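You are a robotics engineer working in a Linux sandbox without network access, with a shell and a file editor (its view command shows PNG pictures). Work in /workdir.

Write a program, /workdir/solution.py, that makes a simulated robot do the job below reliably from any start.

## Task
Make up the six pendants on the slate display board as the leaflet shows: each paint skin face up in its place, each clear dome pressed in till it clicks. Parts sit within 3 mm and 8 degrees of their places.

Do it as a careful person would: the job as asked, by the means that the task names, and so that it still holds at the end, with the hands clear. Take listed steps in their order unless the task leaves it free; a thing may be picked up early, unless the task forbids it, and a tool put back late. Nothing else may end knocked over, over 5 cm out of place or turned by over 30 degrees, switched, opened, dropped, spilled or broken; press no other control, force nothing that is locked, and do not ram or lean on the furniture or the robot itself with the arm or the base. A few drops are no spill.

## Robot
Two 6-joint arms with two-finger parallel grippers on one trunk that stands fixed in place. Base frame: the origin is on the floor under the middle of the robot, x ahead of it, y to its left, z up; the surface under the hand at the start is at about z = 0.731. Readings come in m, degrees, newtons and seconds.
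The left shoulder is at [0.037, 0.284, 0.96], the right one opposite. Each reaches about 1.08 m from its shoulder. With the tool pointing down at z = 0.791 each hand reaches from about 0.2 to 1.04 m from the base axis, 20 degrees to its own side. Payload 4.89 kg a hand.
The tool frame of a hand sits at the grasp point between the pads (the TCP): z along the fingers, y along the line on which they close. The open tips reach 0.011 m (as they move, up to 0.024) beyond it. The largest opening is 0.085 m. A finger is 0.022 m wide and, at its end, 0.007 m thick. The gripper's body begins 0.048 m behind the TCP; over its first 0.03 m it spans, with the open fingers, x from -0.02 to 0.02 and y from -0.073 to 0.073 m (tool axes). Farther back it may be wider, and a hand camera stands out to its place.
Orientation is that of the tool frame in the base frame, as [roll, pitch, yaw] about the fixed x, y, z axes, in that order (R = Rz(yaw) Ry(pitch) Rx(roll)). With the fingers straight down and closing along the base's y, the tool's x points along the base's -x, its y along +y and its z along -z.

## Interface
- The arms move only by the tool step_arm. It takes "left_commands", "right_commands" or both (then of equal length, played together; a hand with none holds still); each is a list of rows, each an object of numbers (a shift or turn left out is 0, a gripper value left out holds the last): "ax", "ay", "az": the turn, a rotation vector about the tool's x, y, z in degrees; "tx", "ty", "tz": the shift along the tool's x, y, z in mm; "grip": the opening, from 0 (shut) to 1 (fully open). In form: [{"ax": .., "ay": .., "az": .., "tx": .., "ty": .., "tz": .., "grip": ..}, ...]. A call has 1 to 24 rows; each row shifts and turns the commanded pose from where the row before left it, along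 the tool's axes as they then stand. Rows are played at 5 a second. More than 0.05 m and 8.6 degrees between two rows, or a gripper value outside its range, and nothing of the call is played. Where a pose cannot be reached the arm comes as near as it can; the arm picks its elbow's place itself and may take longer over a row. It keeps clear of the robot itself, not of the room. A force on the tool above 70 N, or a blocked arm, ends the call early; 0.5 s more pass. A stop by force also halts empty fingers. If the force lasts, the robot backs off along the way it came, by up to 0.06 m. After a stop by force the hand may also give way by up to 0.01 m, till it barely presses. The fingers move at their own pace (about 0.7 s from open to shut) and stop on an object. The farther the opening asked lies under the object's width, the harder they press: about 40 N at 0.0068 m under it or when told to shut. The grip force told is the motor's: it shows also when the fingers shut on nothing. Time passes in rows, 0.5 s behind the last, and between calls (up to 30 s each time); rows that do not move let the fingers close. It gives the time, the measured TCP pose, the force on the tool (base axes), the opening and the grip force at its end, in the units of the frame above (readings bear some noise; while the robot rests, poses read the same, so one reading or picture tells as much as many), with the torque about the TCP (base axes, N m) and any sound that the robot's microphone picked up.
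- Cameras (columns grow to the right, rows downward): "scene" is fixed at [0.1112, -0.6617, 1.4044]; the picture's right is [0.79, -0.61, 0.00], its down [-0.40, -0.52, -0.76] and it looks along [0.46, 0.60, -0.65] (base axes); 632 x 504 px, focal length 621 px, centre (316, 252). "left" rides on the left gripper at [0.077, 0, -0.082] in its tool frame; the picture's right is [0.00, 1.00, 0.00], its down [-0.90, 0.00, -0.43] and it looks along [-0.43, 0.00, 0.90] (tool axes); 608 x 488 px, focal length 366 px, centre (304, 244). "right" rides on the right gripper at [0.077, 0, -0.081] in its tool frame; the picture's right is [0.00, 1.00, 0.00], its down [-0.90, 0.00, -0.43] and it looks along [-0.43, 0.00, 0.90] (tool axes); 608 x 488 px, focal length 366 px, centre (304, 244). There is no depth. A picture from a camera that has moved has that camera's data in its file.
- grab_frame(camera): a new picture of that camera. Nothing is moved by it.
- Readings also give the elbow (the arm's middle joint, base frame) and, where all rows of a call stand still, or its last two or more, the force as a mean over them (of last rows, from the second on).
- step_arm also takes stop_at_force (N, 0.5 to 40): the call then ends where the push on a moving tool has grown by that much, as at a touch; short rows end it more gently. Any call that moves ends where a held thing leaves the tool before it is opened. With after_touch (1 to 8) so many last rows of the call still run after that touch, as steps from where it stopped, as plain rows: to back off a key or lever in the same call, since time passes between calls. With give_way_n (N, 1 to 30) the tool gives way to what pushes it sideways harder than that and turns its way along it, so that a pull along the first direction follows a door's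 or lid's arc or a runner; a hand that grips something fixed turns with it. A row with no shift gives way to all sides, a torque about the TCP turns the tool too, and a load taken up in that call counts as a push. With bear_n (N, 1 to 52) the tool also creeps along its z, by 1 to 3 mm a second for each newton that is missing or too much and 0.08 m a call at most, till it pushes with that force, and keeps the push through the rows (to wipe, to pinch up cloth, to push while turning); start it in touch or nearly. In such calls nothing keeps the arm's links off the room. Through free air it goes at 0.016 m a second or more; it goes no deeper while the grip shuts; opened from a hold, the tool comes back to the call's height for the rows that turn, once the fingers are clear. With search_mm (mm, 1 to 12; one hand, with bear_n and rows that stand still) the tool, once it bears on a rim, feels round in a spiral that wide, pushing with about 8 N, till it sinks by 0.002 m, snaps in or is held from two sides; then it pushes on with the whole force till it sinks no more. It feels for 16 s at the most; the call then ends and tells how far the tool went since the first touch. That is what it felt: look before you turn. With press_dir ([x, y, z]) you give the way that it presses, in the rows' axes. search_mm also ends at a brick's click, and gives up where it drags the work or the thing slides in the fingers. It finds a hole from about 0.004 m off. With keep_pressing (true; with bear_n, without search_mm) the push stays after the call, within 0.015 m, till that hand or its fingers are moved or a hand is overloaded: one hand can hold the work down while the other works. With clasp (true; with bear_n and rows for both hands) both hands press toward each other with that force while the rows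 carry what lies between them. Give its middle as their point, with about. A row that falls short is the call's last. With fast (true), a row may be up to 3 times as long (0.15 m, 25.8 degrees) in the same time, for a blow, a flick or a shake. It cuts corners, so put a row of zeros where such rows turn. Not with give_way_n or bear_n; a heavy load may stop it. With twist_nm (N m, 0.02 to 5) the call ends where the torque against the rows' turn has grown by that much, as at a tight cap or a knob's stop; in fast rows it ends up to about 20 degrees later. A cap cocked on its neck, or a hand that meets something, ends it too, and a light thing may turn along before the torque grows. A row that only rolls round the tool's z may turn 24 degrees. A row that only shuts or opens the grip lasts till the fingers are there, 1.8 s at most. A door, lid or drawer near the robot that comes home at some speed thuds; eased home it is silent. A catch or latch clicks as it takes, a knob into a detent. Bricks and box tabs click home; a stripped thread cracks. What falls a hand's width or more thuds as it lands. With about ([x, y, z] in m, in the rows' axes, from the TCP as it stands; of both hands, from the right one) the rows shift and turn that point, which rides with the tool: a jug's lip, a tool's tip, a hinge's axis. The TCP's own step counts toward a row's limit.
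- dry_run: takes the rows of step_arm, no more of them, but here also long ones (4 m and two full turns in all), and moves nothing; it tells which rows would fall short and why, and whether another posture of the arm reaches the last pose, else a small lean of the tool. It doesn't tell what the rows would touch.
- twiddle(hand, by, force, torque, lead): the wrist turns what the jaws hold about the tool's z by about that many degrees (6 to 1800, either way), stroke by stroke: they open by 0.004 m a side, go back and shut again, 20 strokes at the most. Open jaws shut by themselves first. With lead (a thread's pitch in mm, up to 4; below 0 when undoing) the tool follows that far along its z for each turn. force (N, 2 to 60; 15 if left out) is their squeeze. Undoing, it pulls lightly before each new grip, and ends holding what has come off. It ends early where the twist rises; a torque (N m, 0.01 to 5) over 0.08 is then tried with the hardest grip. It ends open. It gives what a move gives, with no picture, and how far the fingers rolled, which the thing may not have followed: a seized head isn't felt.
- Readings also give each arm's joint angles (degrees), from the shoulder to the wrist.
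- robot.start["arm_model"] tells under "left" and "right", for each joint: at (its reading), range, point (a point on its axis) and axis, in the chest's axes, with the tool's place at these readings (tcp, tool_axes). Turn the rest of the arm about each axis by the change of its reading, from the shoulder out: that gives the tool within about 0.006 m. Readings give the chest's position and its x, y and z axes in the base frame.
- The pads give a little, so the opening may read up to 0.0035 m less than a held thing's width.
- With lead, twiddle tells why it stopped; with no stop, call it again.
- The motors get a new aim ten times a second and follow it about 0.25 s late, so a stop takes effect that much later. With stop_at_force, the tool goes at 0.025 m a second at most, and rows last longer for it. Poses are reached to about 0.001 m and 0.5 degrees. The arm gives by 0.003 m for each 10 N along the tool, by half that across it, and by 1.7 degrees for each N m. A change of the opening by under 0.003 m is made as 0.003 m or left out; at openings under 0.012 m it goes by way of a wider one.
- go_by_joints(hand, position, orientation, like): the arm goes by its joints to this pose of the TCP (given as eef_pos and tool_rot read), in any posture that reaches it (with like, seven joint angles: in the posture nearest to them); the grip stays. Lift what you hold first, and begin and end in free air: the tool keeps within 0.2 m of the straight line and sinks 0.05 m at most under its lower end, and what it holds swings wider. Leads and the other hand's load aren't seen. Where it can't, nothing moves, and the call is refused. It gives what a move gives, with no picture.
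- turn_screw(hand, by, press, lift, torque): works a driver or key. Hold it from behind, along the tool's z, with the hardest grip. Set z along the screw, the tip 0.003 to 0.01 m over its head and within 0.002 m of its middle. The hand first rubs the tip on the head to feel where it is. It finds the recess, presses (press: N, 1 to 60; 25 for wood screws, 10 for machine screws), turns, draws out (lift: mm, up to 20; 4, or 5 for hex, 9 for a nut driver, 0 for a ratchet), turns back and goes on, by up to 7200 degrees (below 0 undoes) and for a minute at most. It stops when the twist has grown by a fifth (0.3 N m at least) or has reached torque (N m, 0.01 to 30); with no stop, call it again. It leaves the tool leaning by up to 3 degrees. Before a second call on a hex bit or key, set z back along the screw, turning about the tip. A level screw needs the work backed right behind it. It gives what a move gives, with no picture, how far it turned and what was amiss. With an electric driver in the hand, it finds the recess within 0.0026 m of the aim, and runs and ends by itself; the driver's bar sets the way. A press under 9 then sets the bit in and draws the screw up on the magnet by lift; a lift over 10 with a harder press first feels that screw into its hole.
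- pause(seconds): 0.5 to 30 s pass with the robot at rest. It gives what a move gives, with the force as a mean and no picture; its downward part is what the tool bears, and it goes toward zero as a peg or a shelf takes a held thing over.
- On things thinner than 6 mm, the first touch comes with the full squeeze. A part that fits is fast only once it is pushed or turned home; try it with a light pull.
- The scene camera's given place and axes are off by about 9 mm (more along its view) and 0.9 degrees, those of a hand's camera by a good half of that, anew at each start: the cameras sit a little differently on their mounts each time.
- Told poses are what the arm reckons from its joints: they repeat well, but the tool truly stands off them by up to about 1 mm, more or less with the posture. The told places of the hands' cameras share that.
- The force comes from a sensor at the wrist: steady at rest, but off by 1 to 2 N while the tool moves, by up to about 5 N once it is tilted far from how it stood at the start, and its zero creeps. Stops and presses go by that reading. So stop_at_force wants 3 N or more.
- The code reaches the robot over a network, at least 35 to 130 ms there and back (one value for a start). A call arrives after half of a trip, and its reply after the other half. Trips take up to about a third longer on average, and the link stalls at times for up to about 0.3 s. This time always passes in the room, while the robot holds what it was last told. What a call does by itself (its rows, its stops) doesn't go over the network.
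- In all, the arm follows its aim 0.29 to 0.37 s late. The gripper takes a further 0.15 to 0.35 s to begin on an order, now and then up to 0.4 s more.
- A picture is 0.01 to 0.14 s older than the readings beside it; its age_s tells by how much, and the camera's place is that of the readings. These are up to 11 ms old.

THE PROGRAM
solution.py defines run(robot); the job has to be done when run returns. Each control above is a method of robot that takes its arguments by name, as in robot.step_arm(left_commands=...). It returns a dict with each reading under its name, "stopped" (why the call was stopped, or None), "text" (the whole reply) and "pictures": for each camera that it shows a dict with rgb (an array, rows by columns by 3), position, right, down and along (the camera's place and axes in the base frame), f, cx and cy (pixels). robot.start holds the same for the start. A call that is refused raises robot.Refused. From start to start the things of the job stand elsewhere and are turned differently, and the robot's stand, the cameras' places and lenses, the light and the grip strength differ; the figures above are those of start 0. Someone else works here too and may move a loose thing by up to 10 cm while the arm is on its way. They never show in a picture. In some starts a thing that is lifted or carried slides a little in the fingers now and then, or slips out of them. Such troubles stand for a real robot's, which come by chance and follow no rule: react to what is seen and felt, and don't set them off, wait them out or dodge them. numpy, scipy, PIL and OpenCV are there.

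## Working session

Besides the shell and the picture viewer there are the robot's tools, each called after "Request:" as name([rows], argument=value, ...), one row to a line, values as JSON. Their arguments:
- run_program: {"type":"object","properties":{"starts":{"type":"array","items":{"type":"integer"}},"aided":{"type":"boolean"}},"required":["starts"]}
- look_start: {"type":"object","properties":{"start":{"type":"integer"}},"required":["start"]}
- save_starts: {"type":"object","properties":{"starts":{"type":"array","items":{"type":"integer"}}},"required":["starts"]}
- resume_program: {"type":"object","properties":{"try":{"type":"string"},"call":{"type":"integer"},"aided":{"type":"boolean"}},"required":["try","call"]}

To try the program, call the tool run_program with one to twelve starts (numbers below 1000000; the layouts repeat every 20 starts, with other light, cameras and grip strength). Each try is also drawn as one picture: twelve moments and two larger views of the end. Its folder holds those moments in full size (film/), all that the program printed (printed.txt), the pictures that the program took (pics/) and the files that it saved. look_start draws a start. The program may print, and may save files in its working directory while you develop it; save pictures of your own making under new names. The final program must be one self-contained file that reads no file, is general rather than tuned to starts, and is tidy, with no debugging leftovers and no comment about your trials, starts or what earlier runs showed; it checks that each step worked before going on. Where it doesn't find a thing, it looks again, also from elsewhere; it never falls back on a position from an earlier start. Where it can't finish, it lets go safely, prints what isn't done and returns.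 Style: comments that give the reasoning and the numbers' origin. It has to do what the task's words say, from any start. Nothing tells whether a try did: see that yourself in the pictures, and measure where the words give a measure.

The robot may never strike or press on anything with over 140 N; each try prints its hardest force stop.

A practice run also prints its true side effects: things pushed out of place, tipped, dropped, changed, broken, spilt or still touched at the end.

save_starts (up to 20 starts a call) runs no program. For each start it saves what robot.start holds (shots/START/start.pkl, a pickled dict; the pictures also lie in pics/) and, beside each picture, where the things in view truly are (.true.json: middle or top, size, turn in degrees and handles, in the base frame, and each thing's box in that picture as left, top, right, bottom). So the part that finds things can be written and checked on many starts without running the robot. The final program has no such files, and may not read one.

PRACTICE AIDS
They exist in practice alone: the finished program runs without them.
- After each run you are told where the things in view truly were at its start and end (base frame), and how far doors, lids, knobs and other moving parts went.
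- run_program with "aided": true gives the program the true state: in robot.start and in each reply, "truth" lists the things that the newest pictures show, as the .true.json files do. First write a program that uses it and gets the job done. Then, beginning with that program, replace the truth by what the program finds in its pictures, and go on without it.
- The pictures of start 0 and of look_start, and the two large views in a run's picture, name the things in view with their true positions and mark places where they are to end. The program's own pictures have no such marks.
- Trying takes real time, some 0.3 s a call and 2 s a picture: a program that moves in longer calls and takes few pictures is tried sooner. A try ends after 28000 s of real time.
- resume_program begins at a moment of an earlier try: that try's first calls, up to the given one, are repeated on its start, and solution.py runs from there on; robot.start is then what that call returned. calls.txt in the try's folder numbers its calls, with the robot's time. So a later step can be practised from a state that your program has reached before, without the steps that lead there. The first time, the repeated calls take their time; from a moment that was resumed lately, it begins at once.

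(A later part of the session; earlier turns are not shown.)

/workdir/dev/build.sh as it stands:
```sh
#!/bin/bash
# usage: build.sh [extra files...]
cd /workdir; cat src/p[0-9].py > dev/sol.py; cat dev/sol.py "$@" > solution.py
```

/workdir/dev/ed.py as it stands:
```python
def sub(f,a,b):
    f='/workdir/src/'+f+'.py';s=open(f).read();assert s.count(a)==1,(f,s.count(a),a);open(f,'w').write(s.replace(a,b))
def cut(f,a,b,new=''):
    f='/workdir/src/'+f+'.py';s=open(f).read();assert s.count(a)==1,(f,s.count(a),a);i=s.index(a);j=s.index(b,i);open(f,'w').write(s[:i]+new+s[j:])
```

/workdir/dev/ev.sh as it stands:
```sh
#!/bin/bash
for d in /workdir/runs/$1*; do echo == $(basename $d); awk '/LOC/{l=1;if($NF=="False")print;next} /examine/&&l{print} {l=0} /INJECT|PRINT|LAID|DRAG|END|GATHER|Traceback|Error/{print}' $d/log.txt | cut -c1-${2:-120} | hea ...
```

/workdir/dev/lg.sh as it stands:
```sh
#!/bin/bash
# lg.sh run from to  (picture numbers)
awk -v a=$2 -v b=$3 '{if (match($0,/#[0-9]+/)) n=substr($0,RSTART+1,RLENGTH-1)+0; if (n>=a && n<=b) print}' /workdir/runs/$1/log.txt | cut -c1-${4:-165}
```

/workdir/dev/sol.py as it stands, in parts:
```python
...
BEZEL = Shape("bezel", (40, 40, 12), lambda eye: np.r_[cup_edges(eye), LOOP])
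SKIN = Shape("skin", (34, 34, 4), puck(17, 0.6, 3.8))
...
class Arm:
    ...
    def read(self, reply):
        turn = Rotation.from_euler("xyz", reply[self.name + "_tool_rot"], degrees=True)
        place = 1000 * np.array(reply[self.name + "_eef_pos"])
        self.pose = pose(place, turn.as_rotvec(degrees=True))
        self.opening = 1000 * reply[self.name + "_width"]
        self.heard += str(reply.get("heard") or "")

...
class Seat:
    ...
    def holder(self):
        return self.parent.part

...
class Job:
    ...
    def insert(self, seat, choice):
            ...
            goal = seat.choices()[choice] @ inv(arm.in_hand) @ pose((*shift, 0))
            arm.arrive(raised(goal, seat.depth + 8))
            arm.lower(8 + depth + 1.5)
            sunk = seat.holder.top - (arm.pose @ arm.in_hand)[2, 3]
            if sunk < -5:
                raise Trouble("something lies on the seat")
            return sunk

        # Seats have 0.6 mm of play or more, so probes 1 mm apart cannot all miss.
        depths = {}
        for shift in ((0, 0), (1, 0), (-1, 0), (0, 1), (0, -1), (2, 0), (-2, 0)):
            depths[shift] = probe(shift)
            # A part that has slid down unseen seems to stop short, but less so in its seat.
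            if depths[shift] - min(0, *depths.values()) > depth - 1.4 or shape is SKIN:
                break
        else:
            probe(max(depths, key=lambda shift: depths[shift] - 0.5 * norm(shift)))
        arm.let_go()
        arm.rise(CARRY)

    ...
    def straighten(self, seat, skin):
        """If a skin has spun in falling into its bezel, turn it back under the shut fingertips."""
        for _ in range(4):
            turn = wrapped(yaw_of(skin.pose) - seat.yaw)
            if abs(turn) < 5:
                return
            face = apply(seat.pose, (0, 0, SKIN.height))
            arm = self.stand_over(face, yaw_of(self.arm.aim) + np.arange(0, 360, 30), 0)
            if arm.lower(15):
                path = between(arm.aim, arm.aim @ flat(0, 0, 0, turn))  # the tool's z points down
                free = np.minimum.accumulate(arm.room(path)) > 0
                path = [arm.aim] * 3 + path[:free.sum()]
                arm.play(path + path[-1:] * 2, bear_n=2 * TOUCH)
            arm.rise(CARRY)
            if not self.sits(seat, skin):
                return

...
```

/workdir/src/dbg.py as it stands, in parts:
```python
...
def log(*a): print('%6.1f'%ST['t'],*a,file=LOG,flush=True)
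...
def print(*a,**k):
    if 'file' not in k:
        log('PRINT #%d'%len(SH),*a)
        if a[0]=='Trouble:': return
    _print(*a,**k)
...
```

```bash
cd /workdir/dev; ./lg.sh 038_start330 135 148 170; echo; ./lg.sh 038_start335 139 147 170; grep -B12 -A6 GATHERED ../runs/038_start337/log.txt ../runs/038_start339/log.txt -h | cut -c1-150;  grep -A14 "=== yellow skin" ../runs/031_start262/log.txt | cut -c1-170
```

```text
 922.8 picked #135 (736.7 -87.8 729.5 y180.0 t0.4) 0.81 (737.5 -87.8 729.5 y180.0 t0.6) 0.73 
 926.9 hold #136 w33.8 at [ 0.04 -0.18 26.25] d [ 0.07 -0.23  0.  ] rot [-0.74  1.73 -0.01] sc 0.56 0.56
 926.9 locate_holder #136 (590.6 93.7 752.4 y-174.8 t0.1) 0.90 TRUE d(-0.0 -0.1) foot753 y-175 t0
 934.3 lower touch True tips 35.1 foot 32.0
 944.9 lower touch True tips 45.8
 950.7 read snap None F[-8.7, 4.2, 39.1]
 952.4 press True
 952.4 find === dome of the yellow pendant try 1 #137 (438.0 -106.5 735.3 y-0.0 t0.3)
 957.2 examine #138 (438.0 -106.0 735.5 y0.0 t0.0) level True 
 957.2 pick left cost 0.1 open 49 tool (438.0 -106.0 761.7 y90.0 t180.0) -> (532.7 88.8 786.0 y95.2 t180.0)
 967.2 lower touch False tips 10.7
 971.0 picked #140 (437.7 -106.2 735.6 y0.0 t0.5) 0.90 (438.2 -106.0 735.6 y0.0 t0.6) 0.90 
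 974.9 hold #141 w34.6 at [ 0.24  0.14 25.83] d [0.11 0.31 0.  ] rot [-1.05  1.61  0.02] sc 0.55 0.55
 974.9 locate_holder #141 (532.9 88.5 752.4 y-174.8 t0.1) 0.83 TRUE d(-0.7 0.7) foot753 y-175 t0
 982.0 lower touch True tips 36.6 foot 33.8
 990.4 lower touch True tips 36.7 foot 33.9
 995.0 lower touch True tips 35.2 foot 32.4
1007.6 lower touch True tips 46.1
1013.4 read snap None F[-7.8, 4.4, 39.5]
1015.1 press True
1015.1 find === dome of the green pendant try 1 #142 (289.2 -109.2 729.6 y0.0 t0.2)
1020.4 examine #143 (289.6 -109.1 729.5 y90.3 t0.0) level True 
1020.4 pick left cost 0.1 open 49 tool (289.6 -109.1 755.7 y90.3 t180.0) -> (475.5 83.0 786.0 y95.2 t180.0)
1035.9 lower touch False tips 5.5
1039.5 picked #145 (289.4 -108.8 729.6 y90.3 t0.6) 0.74 (289.4 -108.8 729.6 y90.3 t0.8) 0.69 
1043.8 hold #146 w34.6 at [ 0.08 -0.05 26.57] d [0.2  0.25 0.  ] rot [-1.31  1.52  0.  ] sc 0.54 0.55
1043.8 locate_holder #146 (475.7 82.5 752.4 y-174.8 t0.1) 0.93 TRUE d(0.2 -0.3) foot753 y-174 t0
1051.2 lower touch False tips 35.4 foot 31.9
1062.2 lower touch True tips 46.1
1068.0 read snap None F[-9.4, 4.3, 39.3]
1069.8 press True
1069.8 find === dome of the blue pendant try 1 #147 (451.0 -206.6 736.5 y-0.0 t0.0)
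1074.6 examine #148 (450.8 -206.8 735.5 y0.0 t0.0) level True 
1074.6 pick left cost 0.1 open 49 tool (450.8 -206.8 761.7 y90.0 t180.0) -> (582.7 174.3 786.0 y95.2 t180.0)
1084.8 lower touch False tips 11.2

1009.1 picked #139 (446.0 -67.9 749.4 y180.0 t1.8) 0.74 (445.9 -67.9 749.3 y180.0 t1.8) 0.78 
1012.1 hold #140 w34.3 at [ 0.01 -0.04 23.89] d [-0.14 -0.07  0.  ] rot [ 0.26  1.54 -0.  ] sc 0.55 0.55
1019.3 lower touch True tips 4.0 foot 3.1
1022.5 lay_down LAID (349.4 24.8 740.3 y180.0 t0.0)
1022.5 find === dome of the yellow pendant try 2 #141 (349.4 24.8 740.3 y180.0 t0.0)
1027.0 examine #142 (349.5 25.0 740.3 y-0.0 t0.0) level True 
1027.0 pick left cost 0.1 open 49 tool (349.5 25.0 766.5 y-30.0 t180.0) -> (571.1 133.6 796.8 y-34.9 t180.0)
1038.3 lower touch False tips 5.3
1042.4 picked #144 (350.4 24.1 740.2 y-0.0 t0.3) 0.78 (350.9 24.1 740.2 y-0.0 t0.7) 0.81 
1046.5 hold #145 w34.3 at [ 0.08 -0.64 26.25] d [ 0.25 -0.1   0.  ] rot [ 3.2   0.72 -0.01] sc 0.53 0.53
1046.5 locate_holder #145 (571.8 133.4 763.4 y-94.9 t0.1) 0.91 TRUE d(0.6 -0.1) foot764 y-95 t0
1055.3 lower touch True tips 37.0 foot 33.8
1059.7 lower touch True tips 37.2 foot 34.0
1069.8 lower touch True tips 36.9 foot 33.7
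1074.5 lower touch True tips 37.1 foot 33.9
1082.8 lower touch True tips 37.0 foot 33.8
1087.2 lower touch True tips 36.9 foot 33.7
1091.7 lower touch True tips 36.9 foot 33.7
1096.2 lower touch True tips 37.1 foot 33.9
1107.0 lower touch True tips 48.0
1112.9 read snap None F[-6.3, 1.0, 38.7]
1114.6 press True
1114.6 find === dome of the green pendant try 1 #146 (390.2 -37.7 747.3 y-0.0 t0.2)
1119.5 examine #147 (390.1 -36.7 746.3 y0.0 t0.0) level True 
1119.5 pick left cost 0.1 open 49 tool (390.1 -36.7 772.5 y-30.0 t180.0) -> (566.7 76.4 796.8 y-34.9 t180.0)
1131.2 lower touch False tips 11.3
 795.8 pick left cost 0.1 open 48 tool (621.9 -74.7 771.9 y18.1 t180.0) -> (493.3 166.2 779.4 y18.2 t180.0)
 805.6 lower touch False tips 21.2
 808.9 picked #122 (622.2 -74.7 748.6 y-86.9 t0.1) 0.75 (621.8 -74.3 748.6 y-86.9 t0.1) 0.73 TRUE d(-0.2 -0.3) foot749 y-86 t0
 812.8 hold #123 w33.7 at [ 0.05 -0.43 23.27] d [ 0.18 -0.33  0.  ] rot [1.   0.63 0.  ] sc 0.74 0.74
 812.8 locate_holder #123 (493.4 165.9 752.5 y-86.1 t0.2) 0.85 TRUE d(-0.8 0.2) foot753 y-86 t0
 814.0 read None stopped in row 3 (left hand): the held thing left the tool; the commanded pose is now the measured one F[-0.4, 0.1, 0.7]
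 815.6 PRINT #124 Trouble: the part has slipped out
 819.8 LOC2 skin 124 125 493 166 -87 pink 80 True
 819.8 locate_holder #124 (493.2 166.1 752.4 y-86.8 t0.2) 0.81 TRUE d(-1.0 0.4) foot753 y-86 t0
 819.8 sits False #125 [ -9.63  37.23  -0.96 -25.41   6.75  29.7 ] 0.00 TRUE d(-2.1 -0.3) foot744 y-59 t26
 837.3 lower touch False tips 40.9
 850.9 lower touch False tips 41.1
 855.6 gather GATHERED
 859.7 LOC2 skin 126 127 531 178 -54 pink 22 True
 859.7 locate_holder #126 (493.3 166.3 752.3 y-86.8 t0.2) 0.83 TRUE d(-0.9 0.6) foot753 y-86 t0
 859.7 sits False #127 [ -9.62  37.17  -0.69 -25.6    6.99  29.65] 0.00 TRUE d(-2.2 -0.0) foot744 y-59 t26
 859.7 find === pink skin try 2 #128 (529.8 178.0 755.3 y-53.9 t26.2)
 873.2 LOC3 skin 128 129 531 178 -54 pink 22 True
 873.2 examine #130 (530.0 177.9 754.7 y-52.9 t26.1) level False TRUE d(-2.0 -0.1) foot744 y-59 t26
--
 681.6 pick left cost 0.0 open 48 tool (482.3 -272.5 783.5 y-134.2 t180.0) -> (468.4 86.3 791.0 y-133.4 t180.0)
 691.2 lower touch False tips 21.4
 694.8 picked #103 (482.2 -271.6 760.0 y-89.2 t0.2) 0.78 (481.9 -271.9 759.9 y-89.2 t0.3) 0.74 TRUE d(-0.1 1.1) foot760 y-89 t0
 699.6 hold #104 w33.9 at [-0.15 -0.75 24.27] d [-0.32 -0.4   0.  ] rot [ 0.28 -0.24 -0.  ] sc 0.83 0.83
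 699.6 locate_holder #104 (468.4 87.1 764.0 y-89.6 t0.0) 0.91 TRUE d(0.2 1.2) foot764 y-89 t0
 700.9 read None stopped in row 3 (left hand): the held thing left the tool; the commanded pose is now the measured one F[0.0, 1.3, -0.2]
 702.5 PRINT #105 Trouble: the part has slipped out
 706.9 LOC2 skin 105 106 469 87 -88 blue 80 True
 706.9 locate_holder #105 (468.3 86.7 763.2 y-88.4 t0.3) 0.96 TRUE d(0.1 0.8) foot764 y-89 t0
 706.9 sits False #106 [ 26.92 -61.3  -26.5    0.     0.     7.41] 0.00 TRUE d(-0.3 1.1) foot741 y-80 t0
 717.6 lower touch False tips 39.8
 731.9 lower touch False tips 40.7
 737.1 gather GATHERED
 741.5 locate_holder #107 (468.5 86.2 762.9 y-88.4 t0.3) 0.86 TRUE d(0.3 0.3) foot764 y-89 t0
 741.5 sits False #108 [ 26.93 -61.42 -26.5    0.     0.     8.41] 0.00 TRUE d(-0.1 0.6) foot741 y-80 t0
 741.5 find === blue skin try 2 #109 (407.9 57.6 741.1 y-80.0 t0.0)
 747.7 examine #110 (407.8 57.3 741.1 y-81.0 t0.0) level True TRUE d(-0.2 0.3) foot741 y-80 t0
 747.7 pick left cost 9.8 open 44 tool (407.8 57.3 764.5 y9.0 t180.0) -> (468.5 86.2 791.0 y1.6 t180.0)
 758.8 lower touch False tips 1.3
 668.7 find === yellow skin try 1 #96 (807.0 -186.1 759.1 y-0.0 t0.1)
 684.5 examine #97 (806.3 -183.5 759.0 y-89.2 t0.0) level True TRUE d(-0.7 0.5) foot760 y-89 t0
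 684.5 pick left cost 23.1 open 48 tool (805.8 -183.1 784.2 y-44.2 t164.0) -> (799.9 179.3 791.7 y-31.9 t164.0)
 696.8 lower touch False tips 24.3
 700.3 picked #99 (806.8 -184.0 759.1 y-89.2 t0.2) 0.73 (807.1 -184.1 759.1 y-89.2 t0.3) 0.85 TRUE d(0.1 -0.1) foot760 y-89 t0
 705.0 hold #100 w33.6 at [ 6.17 -0.43 25.13] d [-0.08 -0.23  0.4 ] rot [ 1.06 -0.03 -0.3 ] sc 0.75 0.75
 705.0 locate_holder #100 (800.2 179.0 763.0 y-76.7 t0.2) 0.76 TRUE d(-1.2 0.2) foot764 y-76 t0
 714.3 lower touch False tips 38.3 foot 34.6
 723.3 locate_holder #101 (799.4 178.6 762.8 y-76.9 t0.3) 0.83 TRUE d(-0.9 -0.2) foot764 y-75 t0
 723.3 sits True #102 [-0.31 -0.09  0.5   0.    0.   11.87] 0.00 TRUE d(-0.7 -0.1) foot767 y-64 t0
 723.3 find === green skin try 1 #103 (750.3 -58.3 757.3 y-0.0 t0.3)
 731.3 examine #104 (742.3 -60.6 759.0 y-89.2 t0.0) level True TRUE d(0.3 0.4) foot760 y-89 t0
 731.3 pick left cost 0.2 open 48 tool (742.3 -60.6 782.4 y45.8 t180.0) -> (812.6 122.9 789.9 y58.1 t180.0)
 740.2 lower touch False tips 20.7
 743.8 picked #106 (742.9 -60.6 759.1 y-89.2 t0.1) 0.75 (742.7 -60.7 759.1 y-89.2 t0.3) 0.67 TRUE d(0.7 0.3) foot760 y-89 t0
```

```bash
cd /workdir/dev; cat > t88.py <<'E'
import glob,re,sys,numpy as np
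one=[]
for f in sorted(glob.glob('../runs/0[1-9]*/log.txt')):
    L=open(f).read().split('find === ')
    for b in L:
        if not b.startswith('dome') or 'locate_holder' not in b: continue
        h=re.findall(r'hold #(\d+).*?at (\[.*?\]).*?sc ([\d.]+) ([\d.]+)',b);tr=re.findall(r'locate_holder.*?TRUE (d\(.*?\))',b)
        t=b[b.index('locate_holder'):]
        p=re.findall(r'lower touch (\w+) tips ([\d.]+) foot ([\d.]+)',t)
        if len(p)==1: one.append(float(p[0][2]))
        if len(p)>1 or 'GATHERED' in t and p: print(f.split('/')[2],b[12:18],h[-1][1:] if h else '',tr[:1],' '.join(x[2] for x in p),'tips',p[0][1],re.findall(r'press (\w+)|(GATH)',t))
print(len(one),np.percentile(one,(1,10,50,90,99)))
E
python t88.py | cut -c1-220
```

```text
010_start0 yellow ('[12.59 11.91 35.23]', '0.68', '0.94') ['d(-0.7 -0.3)'] 33.0 32.9 24.1 tips 34.7 [('False', ''), ('', 'GATH'), ('False', '')]
010_start0 yellow ('[-0.7   0.14 28.95]', '0.71', '0.79') ['d(-0.1 -0.4)'] 26.3 24.0 tips 32.2 [('True', '')]
012_start101 purple ('[ 0.21  3.82 18.3 ]', '0.96', '0.96') ['d(0.2 -0.8)'] 36.1 43.0 42.8 43.2 tips 46.2 []
012_start101 purple ('[-3.9  -0.32 33.22]', '0.76', '0.76') ['d(-0.4 -0.9)'] 41.1 40.2 40.4 40.6 40.5 40.7 40.9 41.0 tips 51.1 [('True', '')]
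012_start103 yellow ('[31.63 -0.42 41.77]', '0.24', '0.55') ['d(-1.4 0.6)'] 33.1 22.9 tips 41.9 [('False', '')]
012_start103 pink p ('[ 1.12  0.61 25.97]', '0.73', '0.74') ['d(-0.3 1.6)'] 34.3 34.5 34.8 34.8 35.1 35.2 38.0 35.1 tips 38.5 [('False', ''), ('', 'GATH'), ('False', '')]
012_start105 green  ('[-0.15 -0.92 28.34]', '0.70', '0.81') ['d(1.0 1.0)'] 32.9 32.9 33.1 33.3 34.0 33.3 32.7 tips 37.9 [('True', '')]
012_start106 red pe ('[ 8.86  0.28 26.23]', '0.78', '0.81') ['d(-0.4 0.5)'] 40.6 41.8 tips 44.7 []
012_start106 yellow ('[-5.79 -0.18 34.03]', '0.81', '0.81') ['d(-0.2 0.4)'] 36.3 36.2 35.9 36.1 35.9 36.1 35.9 36.4 tips 46.1 [('False', ''), ('', 'GATH'), ('False', '')]
017_start108 green  ('[-0.3   0.09 25.04]', '0.54', '0.54') ['d(0.8 -0.1)'] 33.1 tips 35.1 [('False', ''), ('', 'GATH'), ('False', '')]
017_start108 green  ('[-0.57  0.65 26.31]', '0.62', '0.62') ['d(0.3 0.2)'] 44.3 0.3 tips 47.7 []
017_start109 blue p ('[-0.55 -0.58 25.86]', '0.36', '0.36') ['d(-1.2 -0.1)'] 31.8 tips 34.6 [('False', ''), ('', 'GATH'), ('False', '')]
017_start109 blue p ('[-0.2   0.33 26.49]', '0.41', '0.42') ['d(-1.3 0.6)'] 44.4 0.6 tips 47.7 []
017_start116 green  ('[ 0.47  0.4  25.48]', '0.63', '0.63') [] 35.4 35.3 35.4 35.1 35.4 36.2 35.4 35.5 tips 37.9 [('True', '')]
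017_start116 purple ('[-0.92 -0.22 26.18]', '0.49', '0.49') ['d(0.4 -0.2)'] 34.0 33.9 34.1 34.1 33.8 34.2 33.9 34.1 tips 37.0 [('True', '')]
017_start116 pink p ('[ 0.65  0.11 25.59]', '0.65', '0.65') ['d(0.1 0.0)'] 34.6 34.5 34.6 34.4 34.5 34.4 34.7 34.6 tips 37.1 [('True', '')]
017_start117 yellow ('[-0.88  0.33 24.95]', '0.41', '0.45') ['d(-1.0 0.2)'] 32.3 tips 34.3 [('False', ''), ('', 'GATH'), ('False', '')]
017_start117 yellow ('[-0.28 -0.42 25.69]', '0.43', '0.43') ['d(-0.5 0.0)'] 32.4 tips 35.0 [('False', ''), ('', 'GATH'), ('False', '')]
018_start202 pink p ('[ 8.28 -0.51 27.55]', '0.45', '0.46') ['d(-0.8 -0.1)'] 34.4 34.5 34.3 34.3 34.3 34.4 32.4 tips 42.3 [('True', '')]
018_start204 pink p ('[ 0.64 -0.07 24.95]', '0.46', '0.46') ['d(-0.2 0.5)'] 33.6 33.7 33.7 33.8 33.6 35.2 34.5 33.7 tips 35.5 [('True', '')]
018_start206 red pe ('[ 0.71 -0.39 24.88]', '0.64', '0.64') ['d(-0.4 -0.1)'] 34.2 33.7 33.8 34.0 33.8 35.0 35.1 34.2 tips 36.1 [('True', '')]
018_start206 green  ('[ 0.45  0.23 24.76]', '0.65', '0.65') ['d(-0.4 -0.3)'] 34.0 33.8 33.7 33.7 34.1 34.8 35.2 33.8 tips 35.8 [('True', '')]
018_start206 blue p ('[ 0.36 -0.19 25.29]', '0.64', '0.64') ['d(-0.5 0.3)'] 33.4 33.3 33.1 tips 35.7 [('True', '')]
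018_start206 purple ('[-0.82 -0.13 25.6 ]', '0.63', '0.63') ['d(-0.5 0.0)'] 46.0 0.8 tips 48.1 []
018_start206 purple ('[-0.81  0.25 26.94]', '0.63', '0.63') ['d(0.2 0.4)'] 45.9 0.2 tips 49.0 []
018_start206 purple ('[-0.02  0.06 25.25]', '0.67', '0.67') ['d(-0.8 0.0)'] 45.9 0.8 tips 48.1 []
018_start206 purple ('[ 0.01  0.06 24.56]', '0.57', '0.57') ['d(-0.6 0.1)'] 45.0 1.0 tips 47.2 []
018_start206 purple ('[-1.07  0.26 26.3 ]', '0.55', '0.55') ['d(-0.6 0.1)'] 44.9 0.7 tips 48.8 []
018_start206 purple ('[-0.93 -0.49 26.05]', '0.57', '0.57') ['d(-0.9 0.1)'] 45.4 0.8 tips 47.7 []
018_start206 purple ('[ 0.26  0.01 25.42]', '0.57', '0.57') ['d(-0.5 -0.1)'] 45.7 1.2 tips 48.3 []
018_start206 pink p ('[ 0.15  0.02 25.35]', '0.58', '0.58') ['d(-0.1 -0.3)'] 33.3 33.3 33.2 tips 35.6 [('True', '')]
018_start207 purple ('[ 0.17  0.25 26.59]', '0.58', '0.58') ['d(-0.6 0.5)'] 32.1 tips 35.7 [('False', ''), ('', 'GATH'), ('True', '')]
018_start211 yellow ('[ 0.4  -0.11 25.42]', '0.77', '0.77') ['d(-0.6 0.0)'] 33.4 33.2 tips 35.7 [('True', '')]
018_start211 green  ('[ 0.48 -0.49 25.05]', '0.65', '0.65') ['d(-0.6 0.6)'] 33.8 33.7 33.8 33.9 33.7 36.2 35.4 34.0 tips 35.9 [('True', '')]
018_start211 purple ('[-0.37 -0.33 25.04]', '0.60', '0.60') ['d(-0.4 0.7)'] 33.5 33.8 33.6 33.6 34.5 33.9 35.4 33.7 tips 35.6 [('True', '')]
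018_start212 yellow ('[-0.43 -0.3  24.81]', '0.55', '0.55') ['d(-0.5 0.5)'] 33.3 33.3 33.1 tips 35.0 [('True', '')]
018_start213 blue p ('[-0.27  0.2  24.67]', '0.68', '0.68') ['d(-0.1 0.1)'] 34.0 34.0 34.0 34.1 33.8 35.7 33.9 33.7 tips 35.7 [('True', '')]
018_start213 purple ('[-0.23  0.22 25.54]', '0.57', '0.57') ['d(-0.1 0.4)'] 33.4 33.2 33.2 33.1 tips 35.9 [('True', '')]
018_start213 pink p ('[-0.36  0.12 25.03]', '0.56', '0.56') ['d(-0.0 0.5)'] 33.6 33.5 33.5 33.6 33.6 33.3 34.8 33.5 tips 35.5 [('True', '')]
023_start207 red pe ('[-0.42  0.22 25.96]', '0.53', '0.53') ['d(-0.3 -0.6)'] 31.6 tips 34.5 [('False', ''), ('', 'GATH'), ('True', '')]
025_start212 yellow ('[ 0.64 -0.37 26.22]', '0.58', '0.58') ['d(-0.9 -0.7)'] 32.0 tips 35.2 [('False', ''), ('', 'GATH'), ('True', '')]
025_start216 red pe ('[-0.32  0.5  25.98]', '0.52', '0.52') ['d(-0.4 -0.7)'] 31.6 tips 34.5 [('False', ''), ('', 'GATH'), ('True', '')]
025_start216 green  ('[ 0.29  0.71 26.15]', '0.55', '0.55') ['d(-0.5 -0.6)'] 31.6 tips 34.8 [('False', ''), ('', 'GATH'), ('True', '')]
026_start221 blue p ('[-0.51  0.16 25.85]', '0.41', '0.47') [] 32.0 tips 34.8 [('False', ''), ('', 'GATH'), ('False', ''), ('False', '')]
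026_start221 blue p ('[-0.15 -0.48 26.18]', '0.74', '0.74') [] 44.3 0.2 tips 47.4 [('False', '')]
026_start221 blue p ('[ 0.34 -0.2  25.63]', '0.59', '0.59') [] 44.4 0.6 tips 47.0 [('False', '')]
026_start221 blue p ('[ 0.11  0.11 26.  ]', '0.50', '0.50') [] 44.3 0.0 tips 47.3 [('False', '')]
028_start222 purple ('[-0.43  0.14 25.67]', '0.52', '0.52') ['d(-0.1 0.4)'] 33.3 33.5 33.6 33.5 34.9 33.6 35.4 33.5 tips 35.9 [('True', '')]
028_start224 yellow ('[ 0.68  0.2  25.48]', '0.60', '0.60') ['d(-0.4 -0.7)'] 37.8 33.9 tips 40.2 [('False', ''), ('', 'GATH'), ('False', ''), ('False', '')]
028_start224 yellow ('[ 0.52 -0.27 25.7 ]', '0.45', '0.45') ['d(-0.7 -1.1)'] 38.3 39.3 39.3 39.2 41.1 tips 41.1 [('False', '')]
028_start224 yellow ('[-0.24  0.25 26.25]', '0.64', '0.64') ['d(-0.7 -1.0)'] 47.2 0.1 tips 50.5 [('False', '')]
028_start224 yellow ('[ 0.38 -0.18 25.85]', '0.25', '0.25') ['d(-0.9 -0.9)'] 38.9 39.6 tips 41.7 [('False', '')]
028_start224 yellow ('[ 0.13  0.26 25.84]', '0.61', '0.61') ['d(0.0 0.0)'] 38.5 39.1 39.4 39.2 39.1 39.2 39.0 39.1 tips 41.4 []
028_start227 yellow ('[-0.48  0.87 28.56]', '0.46', '0.49') ['d(-0.7 0.1)'] 30.6 tips 36.1 [('False', ''), ('', 'GATH'), ('False', ''), ('True', '')]
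028_start227 blue p ('[-0.16  0.43 26.28]', '0.37', '0.37') ['d(-0.9 -0.7)'] 31.1 tips 34.4 [('False', ''), ('', 'GATH'), ('True', '')]
028_start227 purple ('[ 0.14 -0.04 26.26]', '0.68', '0.68') ['d(-0.2 -0.3)'] 46.3 0.5 tips 49.9 [('True', '')]
028_start227 pink p ('[ 0.37  0.93 26.45]', '0.43', '0.43') ['d(-0.8 -0.9)'] 31.7 tips 35.1 [('False', ''), ('', 'GATH'), ('True', '')]
028_start231 yellow ('[-7.77 -0.31 27.02]', '0.58', '0.58') ['d(0.4 -0.1)'] 45.1 0.1 tips 50.6 []
028_start231 green  ('[10.63 -0.48 28.49]', '0.75', '0.75') ['d(-0.7 -0.2)'] 45.2 0.5 tips 54.8 []
028_start231 green  ('[-13.69  -0.56  31.47]', '0.27', '0.41') ['d(-0.5 -0.6)'] 40.0 40.0 tips 53.8 []
028_start235 blue p ('[-0.87 -0.12 25.82]', '0.62', '0.62') ['d(0.4 0.5)'] 33.3 33.4 33.4 33.1 tips 36.1 [('True', '')]
029_start231 yellow ('[ 0.29 -1.   25.89]', '0.62', '0.62') ['d(-0.3 0.1)'] 33.5 33.4 33.4 33.5 33.4 33.6 34.3 33.3 tips 36.4 [('True', '')]
029_start231 blue p ('[ 0.09 -0.93 25.61]', '0.48', '0.48') ['d(-0.6 -0.8)'] 33.3 33.2 33.1 tips 35.8 [('True', '')]
029_start231 purple ('[-0.33 -1.05 26.26]', '0.52', '0.52') ['d(-0.4 0.1)'] 33.3 33.3 33.9 33.3 33.2 tips 36.5 [('True', '')]
031_start262 blue p ('[-0.76 -0.84 26.34]', '0.44', '0.44') ['d(-0.6 -0.3)'] 33.2 32.8 tips 36.6 [('True', '')]
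031_start264 yellow ('[ 0.14  0.14 25.64]', '0.60', '0.60') ['d(0.4 0.5)'] 31.8 tips 34.4 [('False', ''), ('', 'GATH'), ('True', '')]
031_start267 green  ('[-0.32 -0.09 25.85]', '0.52', '0.52') ['d(-0.2 -0.8)'] 33.3 33.0 tips 36.1 [('True', '')]
031_start270 red pe ('[-1.29  0.19 26.18]', '0.55', '0.55') ['d(0.9 0.2)'] 31.8 tips 34.9 [('False', ''), ('', 'GATH'), ('True', '')]
031_start275 pink p ('[-0.51 -0.07 26.28]', '0.59', '0.59') ['d(0.2 1.1)'] 31.3 tips 34.6 [('False', ''), ('', 'GATH'), ('True', '')]
034_start267 green  ('[-0.46 -0.16 24.98]', '0.54', '0.54') ['d(-0.3 -0.2)'] 33.8 34.0 34.5 33.8 33.8 34.1 33.5 33.7 tips 35.7 [('True', '')]
035_start288 purple ('[ 0.13  0.34 25.24]', '0.56', '0.56') ['d(0.1 0.7)'] 33.8 33.8 33.7 33.7 33.7 34.3 34.0 33.5 tips 36.0 [('True', '')]
035_start292 yellow ('[ 0.19 -0.34 26.61]', '0.60', '0.60') ['d(-0.0 1.0)'] 31.3 tips 34.9 [('False', ''), ('', 'GATH'), ('True', '')]
035_start296 blue p ('[-0.24  0.4  24.86]', '0.70', '0.70') ['d(-0.3 0.2)'] 33.9 34.0 34.1 33.8 34.4 35.2 33.9 33.9 tips 35.7 [('True', '')]
038_start330 yellow ('[ 0.24  0.14 25.83]', '0.55', '0.55') ['d(-0.7 0.7)'] 33.8 33.9 32.4 tips 36.6 [('True', '')]
038_start330 purple ('[-0.71  0.13 26.  ]', '0.51', '0.51') ['d(-0.0 0.6)'] 33.5 33.5 33.6 33.7 33.4 33.8 35.3 33.6 tips 36.5 [('True', '')]
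038_start335 red pe ('[ 0.27 -0.26 26.12]', '0.56', '0.57') ['d(0.3 0.6)'] 33.4 33.5 33.7 33.7 33.7 34.6 33.5 33.8 tips 36.5 [('True', '')]
038_start335 yellow ('[ 0.08 -0.64 26.25]', '0.53', '0.53') ['d(0.6 -0.1)'] 33.8 34.0 33.7 33.9 33.8 33.7 33.7 33.9 tips 37.0 [('True', '')]
038_start339 yellow ('[-0.74 -0.6  25.61]', '0.50', '0.50') ['d(-0.0 -0.6)'] 33.4 33.7 35.0 33.3 33.4 33.5 35.2 33.5 tips 36.0 [('True', '')]
466 [30.23  31.3   31.95  32.8   44.505]
```

```bash
cd /workdir/dev; python - <<'E'
from ed import *
sub('p5','''        # Seats have 0.6 mm of play or more, so probes 1 mm apart cannot all miss.
        depths = {}
''','''        # Recesses and pockets have 0.6 mm of play, so probes 1 mm apart cannot all miss.
        # A bezel's flared mouth needs none, and they would only shake the skin in it round.
        depths, flared = {}, seat.holder.shape is BEZEL
''')
sub('p5','''            if depths[shift] - min(0, *depths.values()) > depth - 1.4 or shape is SKIN:''','''            if flared or depths[shift] - min(0, *depths.values()) > depth - 1.4:''')
sub('p5','''            if abs(turn) < 5:
''','''            if abs(turn) < 4:  # half of what is allowed
''')
E
./build.sh; python lint.py; ./ev.sh 038 150 14 | grep -v "END\|All six"; grep -h -B3 "straighten" ../runs/03[58]*/log.txt | grep -c "lower touch True"
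```

```text
undefined set() unused set()
== 038_start286
 447.2 PRINT #58 Trouble: the part does not sit in its seat
 456.8 examine #60 (822.5 177.8 750.8 y-96.3 t5.8) level False TRUE d(0.2 0.3) foot749 y-96 t6
 496.1 lay_down LAID (684.5 313.6 726.6 y-90.0 t0.0)
1486.5 examine #180 (723.2 31.1 733.2 y-180.0 t17.1) level False TRUE d(0.2 -1.9) foot724 y56 t20
1526.4 lay_down LAID (697.3 107.3 726.6 y180.0 t0.0)
== 038_start322
1079.1 PRINT #150 Trouble: the part is not under the fingers
1099.5 examine #152 (511.1 -145.0 740.2 y-0.0 t0.0) level True 
== 038_start324
1059.3 examine #143 (359.1 -56.5 737.5 y-0.0 t20.7) level False 
1100.0 lay_down LAID (401.1 167.3 731.9 y0.0 t0.0)
== 038_start326
 469.4 PRINT #68 Trouble: the part is not under the fingers
 479.0 LOC2 bezel 68 69 449 498 -55 None 45 False
 487.4 PRINT #71 Trouble: the part is no longer where it was seen
 886.9 examine #133 (479.2 -113.4 753.7 y90.0 t9.9) level False 
 907.8 PRINT #135 Trouble: the fingers did not close on the part
1270.4 examine #167 (624.2 23.9 747.9 y-179.9 t16.6) level False TRUE d(1.2 -2.1) foot739 y56 t20
1310.1 lay_down LAID (561.9 220.3 741.1 y180.0 t0.0)
== 038_start327
== 038_start330
 202.4 PRINT #26 Trouble: the part is not under the fingers
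 208.6 examine #27 (346.8 158.9 729.8 y77.1 t0.0) level True TRUE d(-0.2 -0.1) foot730 y77 t0
 380.1 LOC2 bezel 52 53 533 88 -175 None 22 False
 380.1 PRINT #54 Trouble: the part does not sit in its seat
 749.0 gather GATHERED
1127.8 examine #153 (715.7 -210.2 736.6 y89.7 t13.8) level False 
1163.5 lay_down LAID (653.5 -59.6 729.5 y90.0 t0.0)
== 038_start333
 219.4 PRINT #28 Trouble: the part has slipped out
 251.0 PRINT #34 Trouble: the part has slipped out
 255.6 examine #35 (769.8 561.5 733.6 y77.4 t0.1) level True TRUE d(-0.2 -0.5) foot733 y77 t0
 731.8 PRINT #109 Trouble: the part has slipped out
 740.0 examine #111 (557.2 236.2 766.3 y-127.1 t22.3) level False TRUE d(-0.8 -0.8) foot758 y-129 t22
 799.4 lay_down LAID (482.4 342.9 733.6 y-120.0 t0.0)
 900.2 PRINT #133 Trouble: the part has slipped out
 913.9 examine #135 (557.5 177.1 765.5 y-83.3 t17.1) level False TRUE d(-0.5 0.1) foot758 y-80 t17
 956.4 PRINT #137 Trouble: the fingers did not close on the part
 972.6 examine #139 (559.8 176.3 765.1 y-83.1 t16.1) level False TRUE d(-0.2 -0.7) foot758 y-81 t16
1010.4 lay_down LAID (375.3 240.6 733.6 y-90.0 t0.0)
1031.4 PRINT #147 Trouble: the part has slipped out
1047.7 examine #149 (467.6 153.1 733.6 y-104.0 t0.0) level True TRUE d(0.6 0.1) foot733 y-104 t0
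1139.5 examine #161 (507.5 42.5 739.6 y-179.9 t14.6) level False 
== 038_start335
 484.7 PRINT #68 Trouble: the part is not under the fingers
 491.3 examine #69 (522.9 470.6 745.2 y-175.9 t0.8) level False TRUE d(1.9 1.9) foot741 y-168 t0
 506.6 PRINT #71 Trouble: the part is not under the fingers
 517.4 examine #73 (521.3 469.3 740.3 y-168.6 t0.0) level True TRUE d(0.3 0.6) foot741 y-168 t0
 753.2 gather GATHERED
1022.5 lay_down LAID (349.4 24.8 740.3 y180.0 t0.0)
== 038_start337
 709.4 PRINT #111 Trouble: the part has slipped out
 725.0 examine #113 (558.1 -78.9 748.5 y-86.9 t0.0) level True TRUE d(-0.9 0.1) foot749 y-85 t0
 815.6 PRINT #124 Trouble: the part has slipped out
 855.6 gather GATHERED
 873.2 examine #130 (530.0 177.9 754.7 y-52.9 t26.1) level False TRUE d(-2.0 -0.1) foot744 y-59 t26
 920.9 lay_down LAID (543.7 66.4 729.5 y-60.0 t0.0)
1291.9 examine #180 (485.0 71.6 734.9 y-180.0 t11.7) level False 
1328.1 lay_down LAID (393.4 146.2 729.5 y180.0 t0.0)
== 038_start339
 702.5 PRINT #105 Trouble: the part has slipped out
 737.1 gather GATHERED
1310.8 examine #172 (280.1 -170.5 746.0 y-90.0 t20.6) level False 
1347.5 lay_down LAID (384.2 16.2 741.1 y-90.0 t0.0)
== 038_start346
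 791.4 PRINT #118 Trouble: the part has slipped out
 803.4 examine #120 (697.0 106.7 731.6 y-92.0 t0.0) level True TRUE d(-0.0 0.7) foot731 y-93 t0
 843.4 examine #127 (623.7 24.2 737.3 y180.0 t15.5) level False TRUE d(0.7 -1.8) foot728 y56 t20
 880.5 lay_down LAID (603.7 99.0 731.6 y180.0 t0.0)
== 038_start350
44
```

```bash
cd /workdir/dev; awk '($1>358 && $1<405)||($1>700 && $1<760)' ../runs/038_start330/log.txt | cut -c1-160; echo; awk '($1>705 && $1<765)' ../runs/038_start335/log.txt | cut -c1-160; echo; awk '($1>418 && $1<450)' ../runs/038_start286/log.txt | cut -c1-160; cat vc.py
```

```text
 358.8 picked #50 (431.5 250.7 729.4 y-79.7 t0.1) 0.76 (431.3 251.0 729.4 y-79.7 t0.1) 0.71 TRUE d(-1.0 -0.2) foot730 y-80 t0
 363.2 hold #51 w39.5 at [-0.   -0.47 27.98] d [-0.13 -0.65  0.25] rot [-0.08 -0.06 -0.  ] sc 0.78 0.78
 363.2 locate_holder #51 (532.9 84.3 742.5 y-174.8 t0.2) 0.92 TRUE d(-0.1 0.3) foot743 y-175 t0
 372.7 lower touch False tips 27.9 foot 22.3
 380.1 LOC2 bezel 52 53 533 88 -175 None 22 False
 380.1 sits False #53 [-0.15 -0.02 -0.67  0.05  0.01 -0.24] 0.00 TRUE d(0.1 -0.4) foot753 y-175 t0
 380.1 PRINT #54 Trouble: the part does not sit in its seat
 380.1 find === bezel of the yellow pendant try 2 #54 (532.7 88.3 751.8 y-175.0 t0.0)
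 391.8 examine #56 (532.6 88.6 751.9 y-174.9 t0.5) level False TRUE d(0.0 -0.2) foot753 y-175 t0
 399.7 locate_holder #57 (533.0 84.6 742.7 y-174.7 t0.2) 0.90 TRUE d(0.0 0.6) foot743 y-175 t0
 399.7 sits True #58 [-0.09 -0.14 -0.35  0.11 -0.11 -0.27] 0.00 TRUE d(0.2 -0.1) foot753 y-175 t0
 399.7 find === bezel of the green pendant try 1 #59 (298.6 338.5 730.2 y123.0 t0.1)
 703.2 hold #106 w33.8 at [-0.16  0.11 24.65] d [-0.14 -0.14  0.74] rot [-0.37 -0.07  0.  ] sc 0.78 0.78
 703.2 locate_holder #106 (475.4 83.2 752.4 y-174.6 t0.2) 0.89 TRUE d(-0.1 0.4) foot753 y-174 t0
 710.3 lower touch False tips 35.0 foot 33.5
 717.4 LOC2 skin 107 108 475 83 -175 green 22 True
 717.4 locate_holder #107 (475.0 83.3 751.9 y-174.8 t0.3) 0.86 TRUE d(-0.5 0.5) foot753 y-174 t0
 717.4 sits False #108 [-1.76 -0.02  2.25  0.15  6.26 -0.16] 0.00 TRUE d(0.8 0.4) foot756 y-175 t0
 729.8 lower touch False tips 40.4
 743.9 lower touch False tips 39.9
 749.0 gather GATHERED
 753.4 locate_holder #109 (475.5 83.0 751.6 y-174.8 t0.1) 0.86 TRUE d(-0.0 0.2) foot753 y-174 t0
 753.4 sits True #110 [-0.83 -0.01  0.5   0.    0.   -0.2 ] 0.00 TRUE d(0.3 0.1) foot756 y-175 t0
 753.4 straighten yaw error -0.2
 753.4 find === blue skin try 1 #111 (520.7 -159.3 748.6 y0.0 t0.1)
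 759.6 examine #112 (520.7 -159.6 748.5 y-87.9 t0.0) level True TRUE d(-0.3 0.4) foot749 y-88 t0
 759.6 pick left cost 0.9 open 48 tool (520.7 -159.6 771.9 y-12.9 t180.0) -> (582.6 174.4 779.4 y-99.8 t180.0)

 712.7 lower touch True tips 36.0 foot 35.3
 719.9 locate_holder #106 (566.7 76.2 764.0 y-94.9 t0.1) 0.95 TRUE d(0.5 0.7) foot764 y-96 t0
 719.9 sits False #107 [-0.38  0.31  7.48 -0.48 -0.48  2.88] 0.00 TRUE d(1.1 0.6) foot767 y-92 t0
 734.5 lower touch False tips 40.9
 748.4 lower touch False tips 40.4
 753.2 gather GATHERED
 757.4 locate_holder #108 (566.7 76.4 764.2 y-94.9 t0.1) 0.96 TRUE d(0.4 0.9) foot764 y-96 t0
 757.4 sits True #109 [-0.35  0.37  0.5   0.    0.    2.87] 0.00 TRUE d(1.1 0.7) foot767 y-91 t0
 757.4 straighten yaw error 2.9
 757.4 find === blue skin try 1 #110 (602.0 -213.6 760.0 y0.0 t0.0)
 763.0 examine #111 (602.1 -213.7 759.3 y-65.0 t0.0) level True TRUE d(1.1 0.3) foot760 y-65 t0
 763.0 pick left cost 0.4 open 48 tool (602.1 -213.7 782.6 y-140.0 t180.0) -> (495.1 199.7 790.1 y-169.9 t180.0)

 422.1 lower touch True tips 31.1 foot 25.3
 426.7 lower touch True tips 31.5 foot 25.7
 433.4 lower touch True tips 31.1 foot 25.3
 438.2 lower touch True tips 29.9 foot 24.1
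 447.2 LOC2 bezel 56 57 821 177 -105 None 22 True
 447.2 locate_holder #56 (840.1 232.1 739.6 y-105.2 t0.2) 0.92 TRUE d(0.1 -0.9) foot740 y-104 t0
 447.2 sits False #57 [-0.81  1.18  1.37  5.06  1.34  8.47] 0.00 TRUE d(0.2 0.1) foot749 y-96 t6
 447.2 PRINT #58 Trouble: the part does not sit in its seat
 447.2 find === bezel of the green pendant try 2 #58 (822.4 177.6 751.0 y-96.6 t5.2)
from off import *
# usage: vc.py out cols half scale run:idx,... : crops round the aim point (13 deg above the middle), no overlay but loose things
ims=[];h=int(sys.argv[3]);sc=float(sys.argv[4])
for a in sys.argv[5:]:
    r,ii=a.split(':');S=load(runs(r[:3]+'_start'+r[3:])[0])
    for i in ii.split(','):
        s=S[int(i)];v,t=state(s);cy=160 if 'look' in s['why'] or 'sweep' in s['why'] else 290
        im=draw(v,[(th.shape.edges,th.pose) for th in t.things if not th.seated and th.shape.round],sc,gain=1.25,mask=False)
        im=np.ascontiguousarray(im[int(max(0,cy-h)*sc):int((cy+h)*sc),int((304-h)*sc):int((304+h)*sc)][::-1,::-1])
        cv2.putText(im,'%s #%s'%(r[3:],i),(5,18),0,.55,(255,255,255),2);ims.append(im)
    del S
mont(ims,int(sys.argv[2]),'/workdir/pics/%s.png'%sys.argv[1],1)
```

```bash
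cd /workdir/dev; awk '($1>385 && $1<423)' ../runs/038_start286/log.txt | cut -c1-170; python vc.py a 4 90 2.5 038286:52,54,55,56 038330:52,53 038335:106,107
```

```text
 390.1 hold #55 w39.7 at [ 0.08 -0.76 28.19] d [-0.02 -0.    0.44] rot [-0.14  0.46 -0.08] sc 0.63 0.63
 390.1 locate_holder #55 (840.0 231.6 739.6 y-105.0 t0.3) 0.90 TRUE d(0.0 -0.4) foot740 y-104 t0
 403.4 lower touch True tips 31.5 foot 25.7
 408.1 lower touch True tips 31.2 foot 25.4
 412.8 lower touch True tips 31.2 foot 25.4
 417.5 lower touch True tips 30.9 foot 25.1
 422.1 lower touch True tips 31.1 foot 25.3
```

View /workdir/pics/a.png

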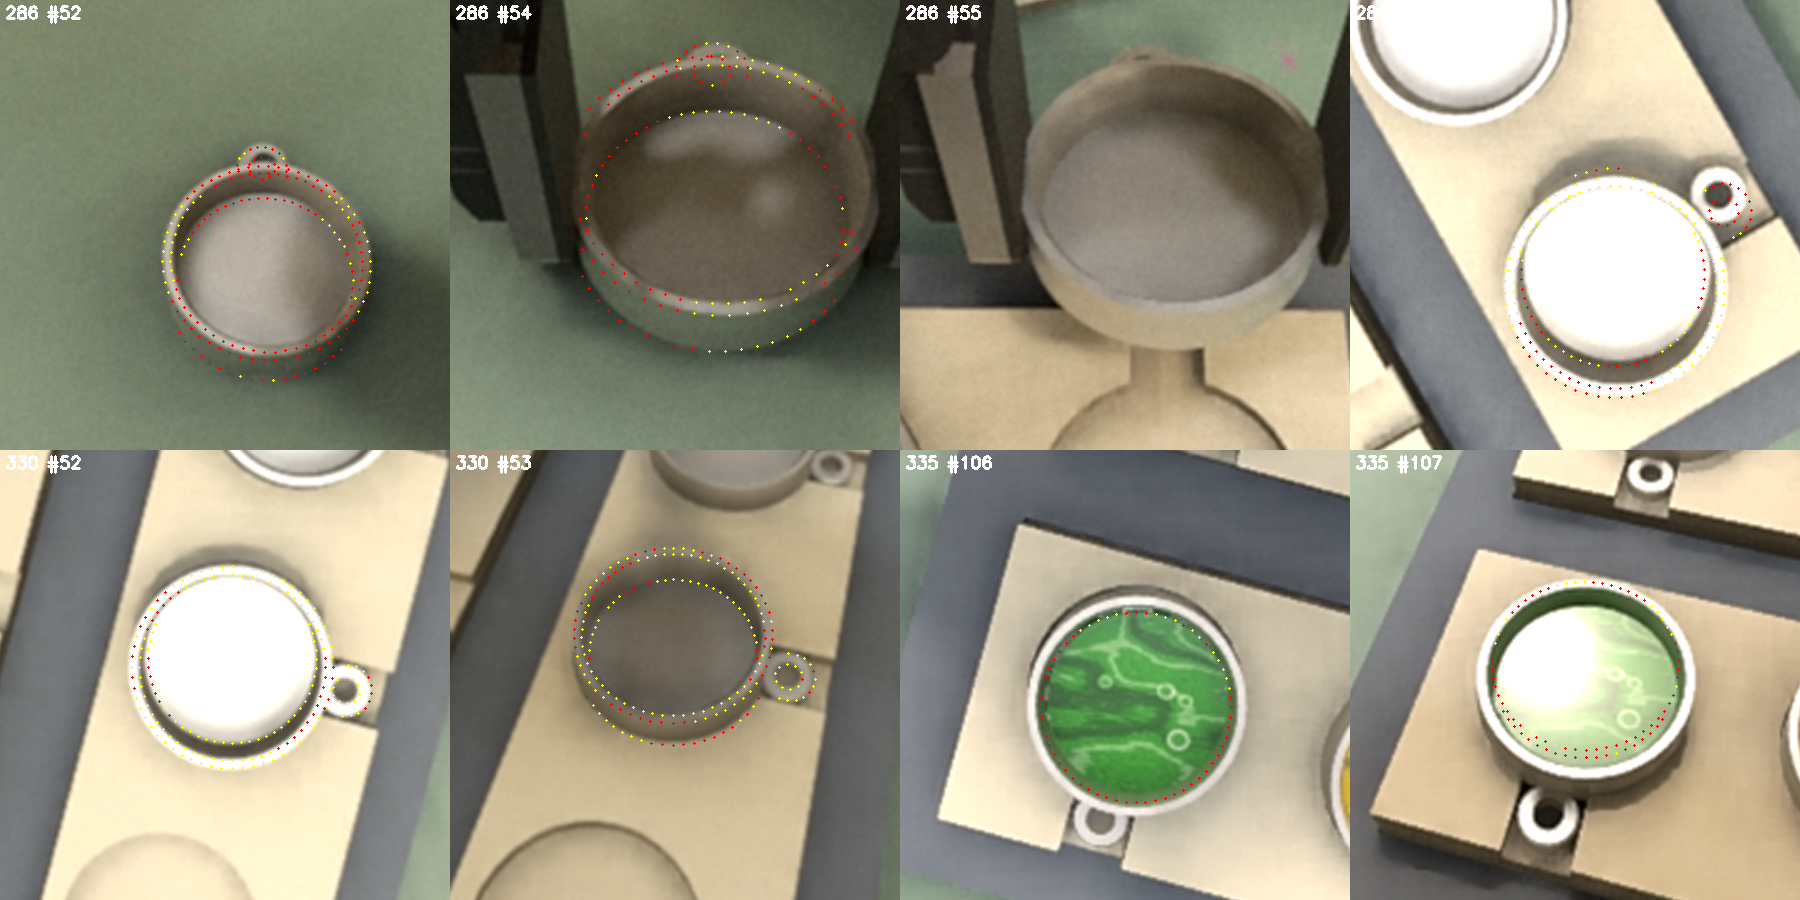

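```bash
cd /workdir/dev; cat > t89.py <<'E'
import glob,re,sys,numpy as np
np.set_printoptions(precision=2,suppress=True,linewidth=170)
W=lambda a:(a+180)%360-180
R=[]
for f in sorted(glob.glob('../runs/03[1-9]*/log.txt')+glob.glob('../runs/018*/log.txt')):
    for b in open(f).read().split('find === '):
        if not b.startswith('bezel'): continue
        e=re.findall(r'examine #\d+ \(.*? y(\S+) t(\S+)\) level True TRUE.*? y(\S+) t0',b);p=re.findall(r'picked #\d+ \(.*? y(\S+) t.*?\(.*? y(\S+) t.*?TRUE.*? y(\S+) t',b);t=re.findall(r'tool \(.*? y(\S+) t',b)
        if e and p:
            R.append((W(float(t[-1])-float(e[-1][0])),W(float(e[-1][0])-float(e[-1][2])),W(float(p[0][0])-float(e[-1][2])),W(float(p[0][1])-float(p[0][2])),W(float(p[0][2])-float(e[-1][2]))))
            if abs(np.array(R[-1][1:])).max()>3: print(f,b[:25],np.array(R[-1]))
R=np.array(R);print(len(R),R[:,1:].std(0))
for a in range(-180,180,30):
    m=abs(W(R[:,0]-a-7))<15
    if m.any(): print(a,m.sum(),np.sqrt((R[m,1:]**2).mean(0)))
E
python t89.py
```

```text
344 [0.39 0.46 0.54 0.37]
-180 47 [0.36 0.4  0.61 0.33]
-150 32 [0.45 0.5  0.62 0.43]
-120 18 [0.4  0.47 0.55 0.53]
-90 26 [0.31 0.38 0.28 0.44]
-60 37 [0.32 0.38 0.43 0.23]
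-30 24 [0.42 0.48 0.67 0.2 ]
0 22 [0.39 0.49 0.54 0.3 ]
30 16 [0.52 0.59 0.58 0.35]
60 37 [0.36 0.52 0.55 0.37]
90 31 [0.38 0.49 0.56 0.36]
120 30 [0.4  0.45 0.46 0.41]
150 24 [0.48 0.51 0.57 0.5 ]
```

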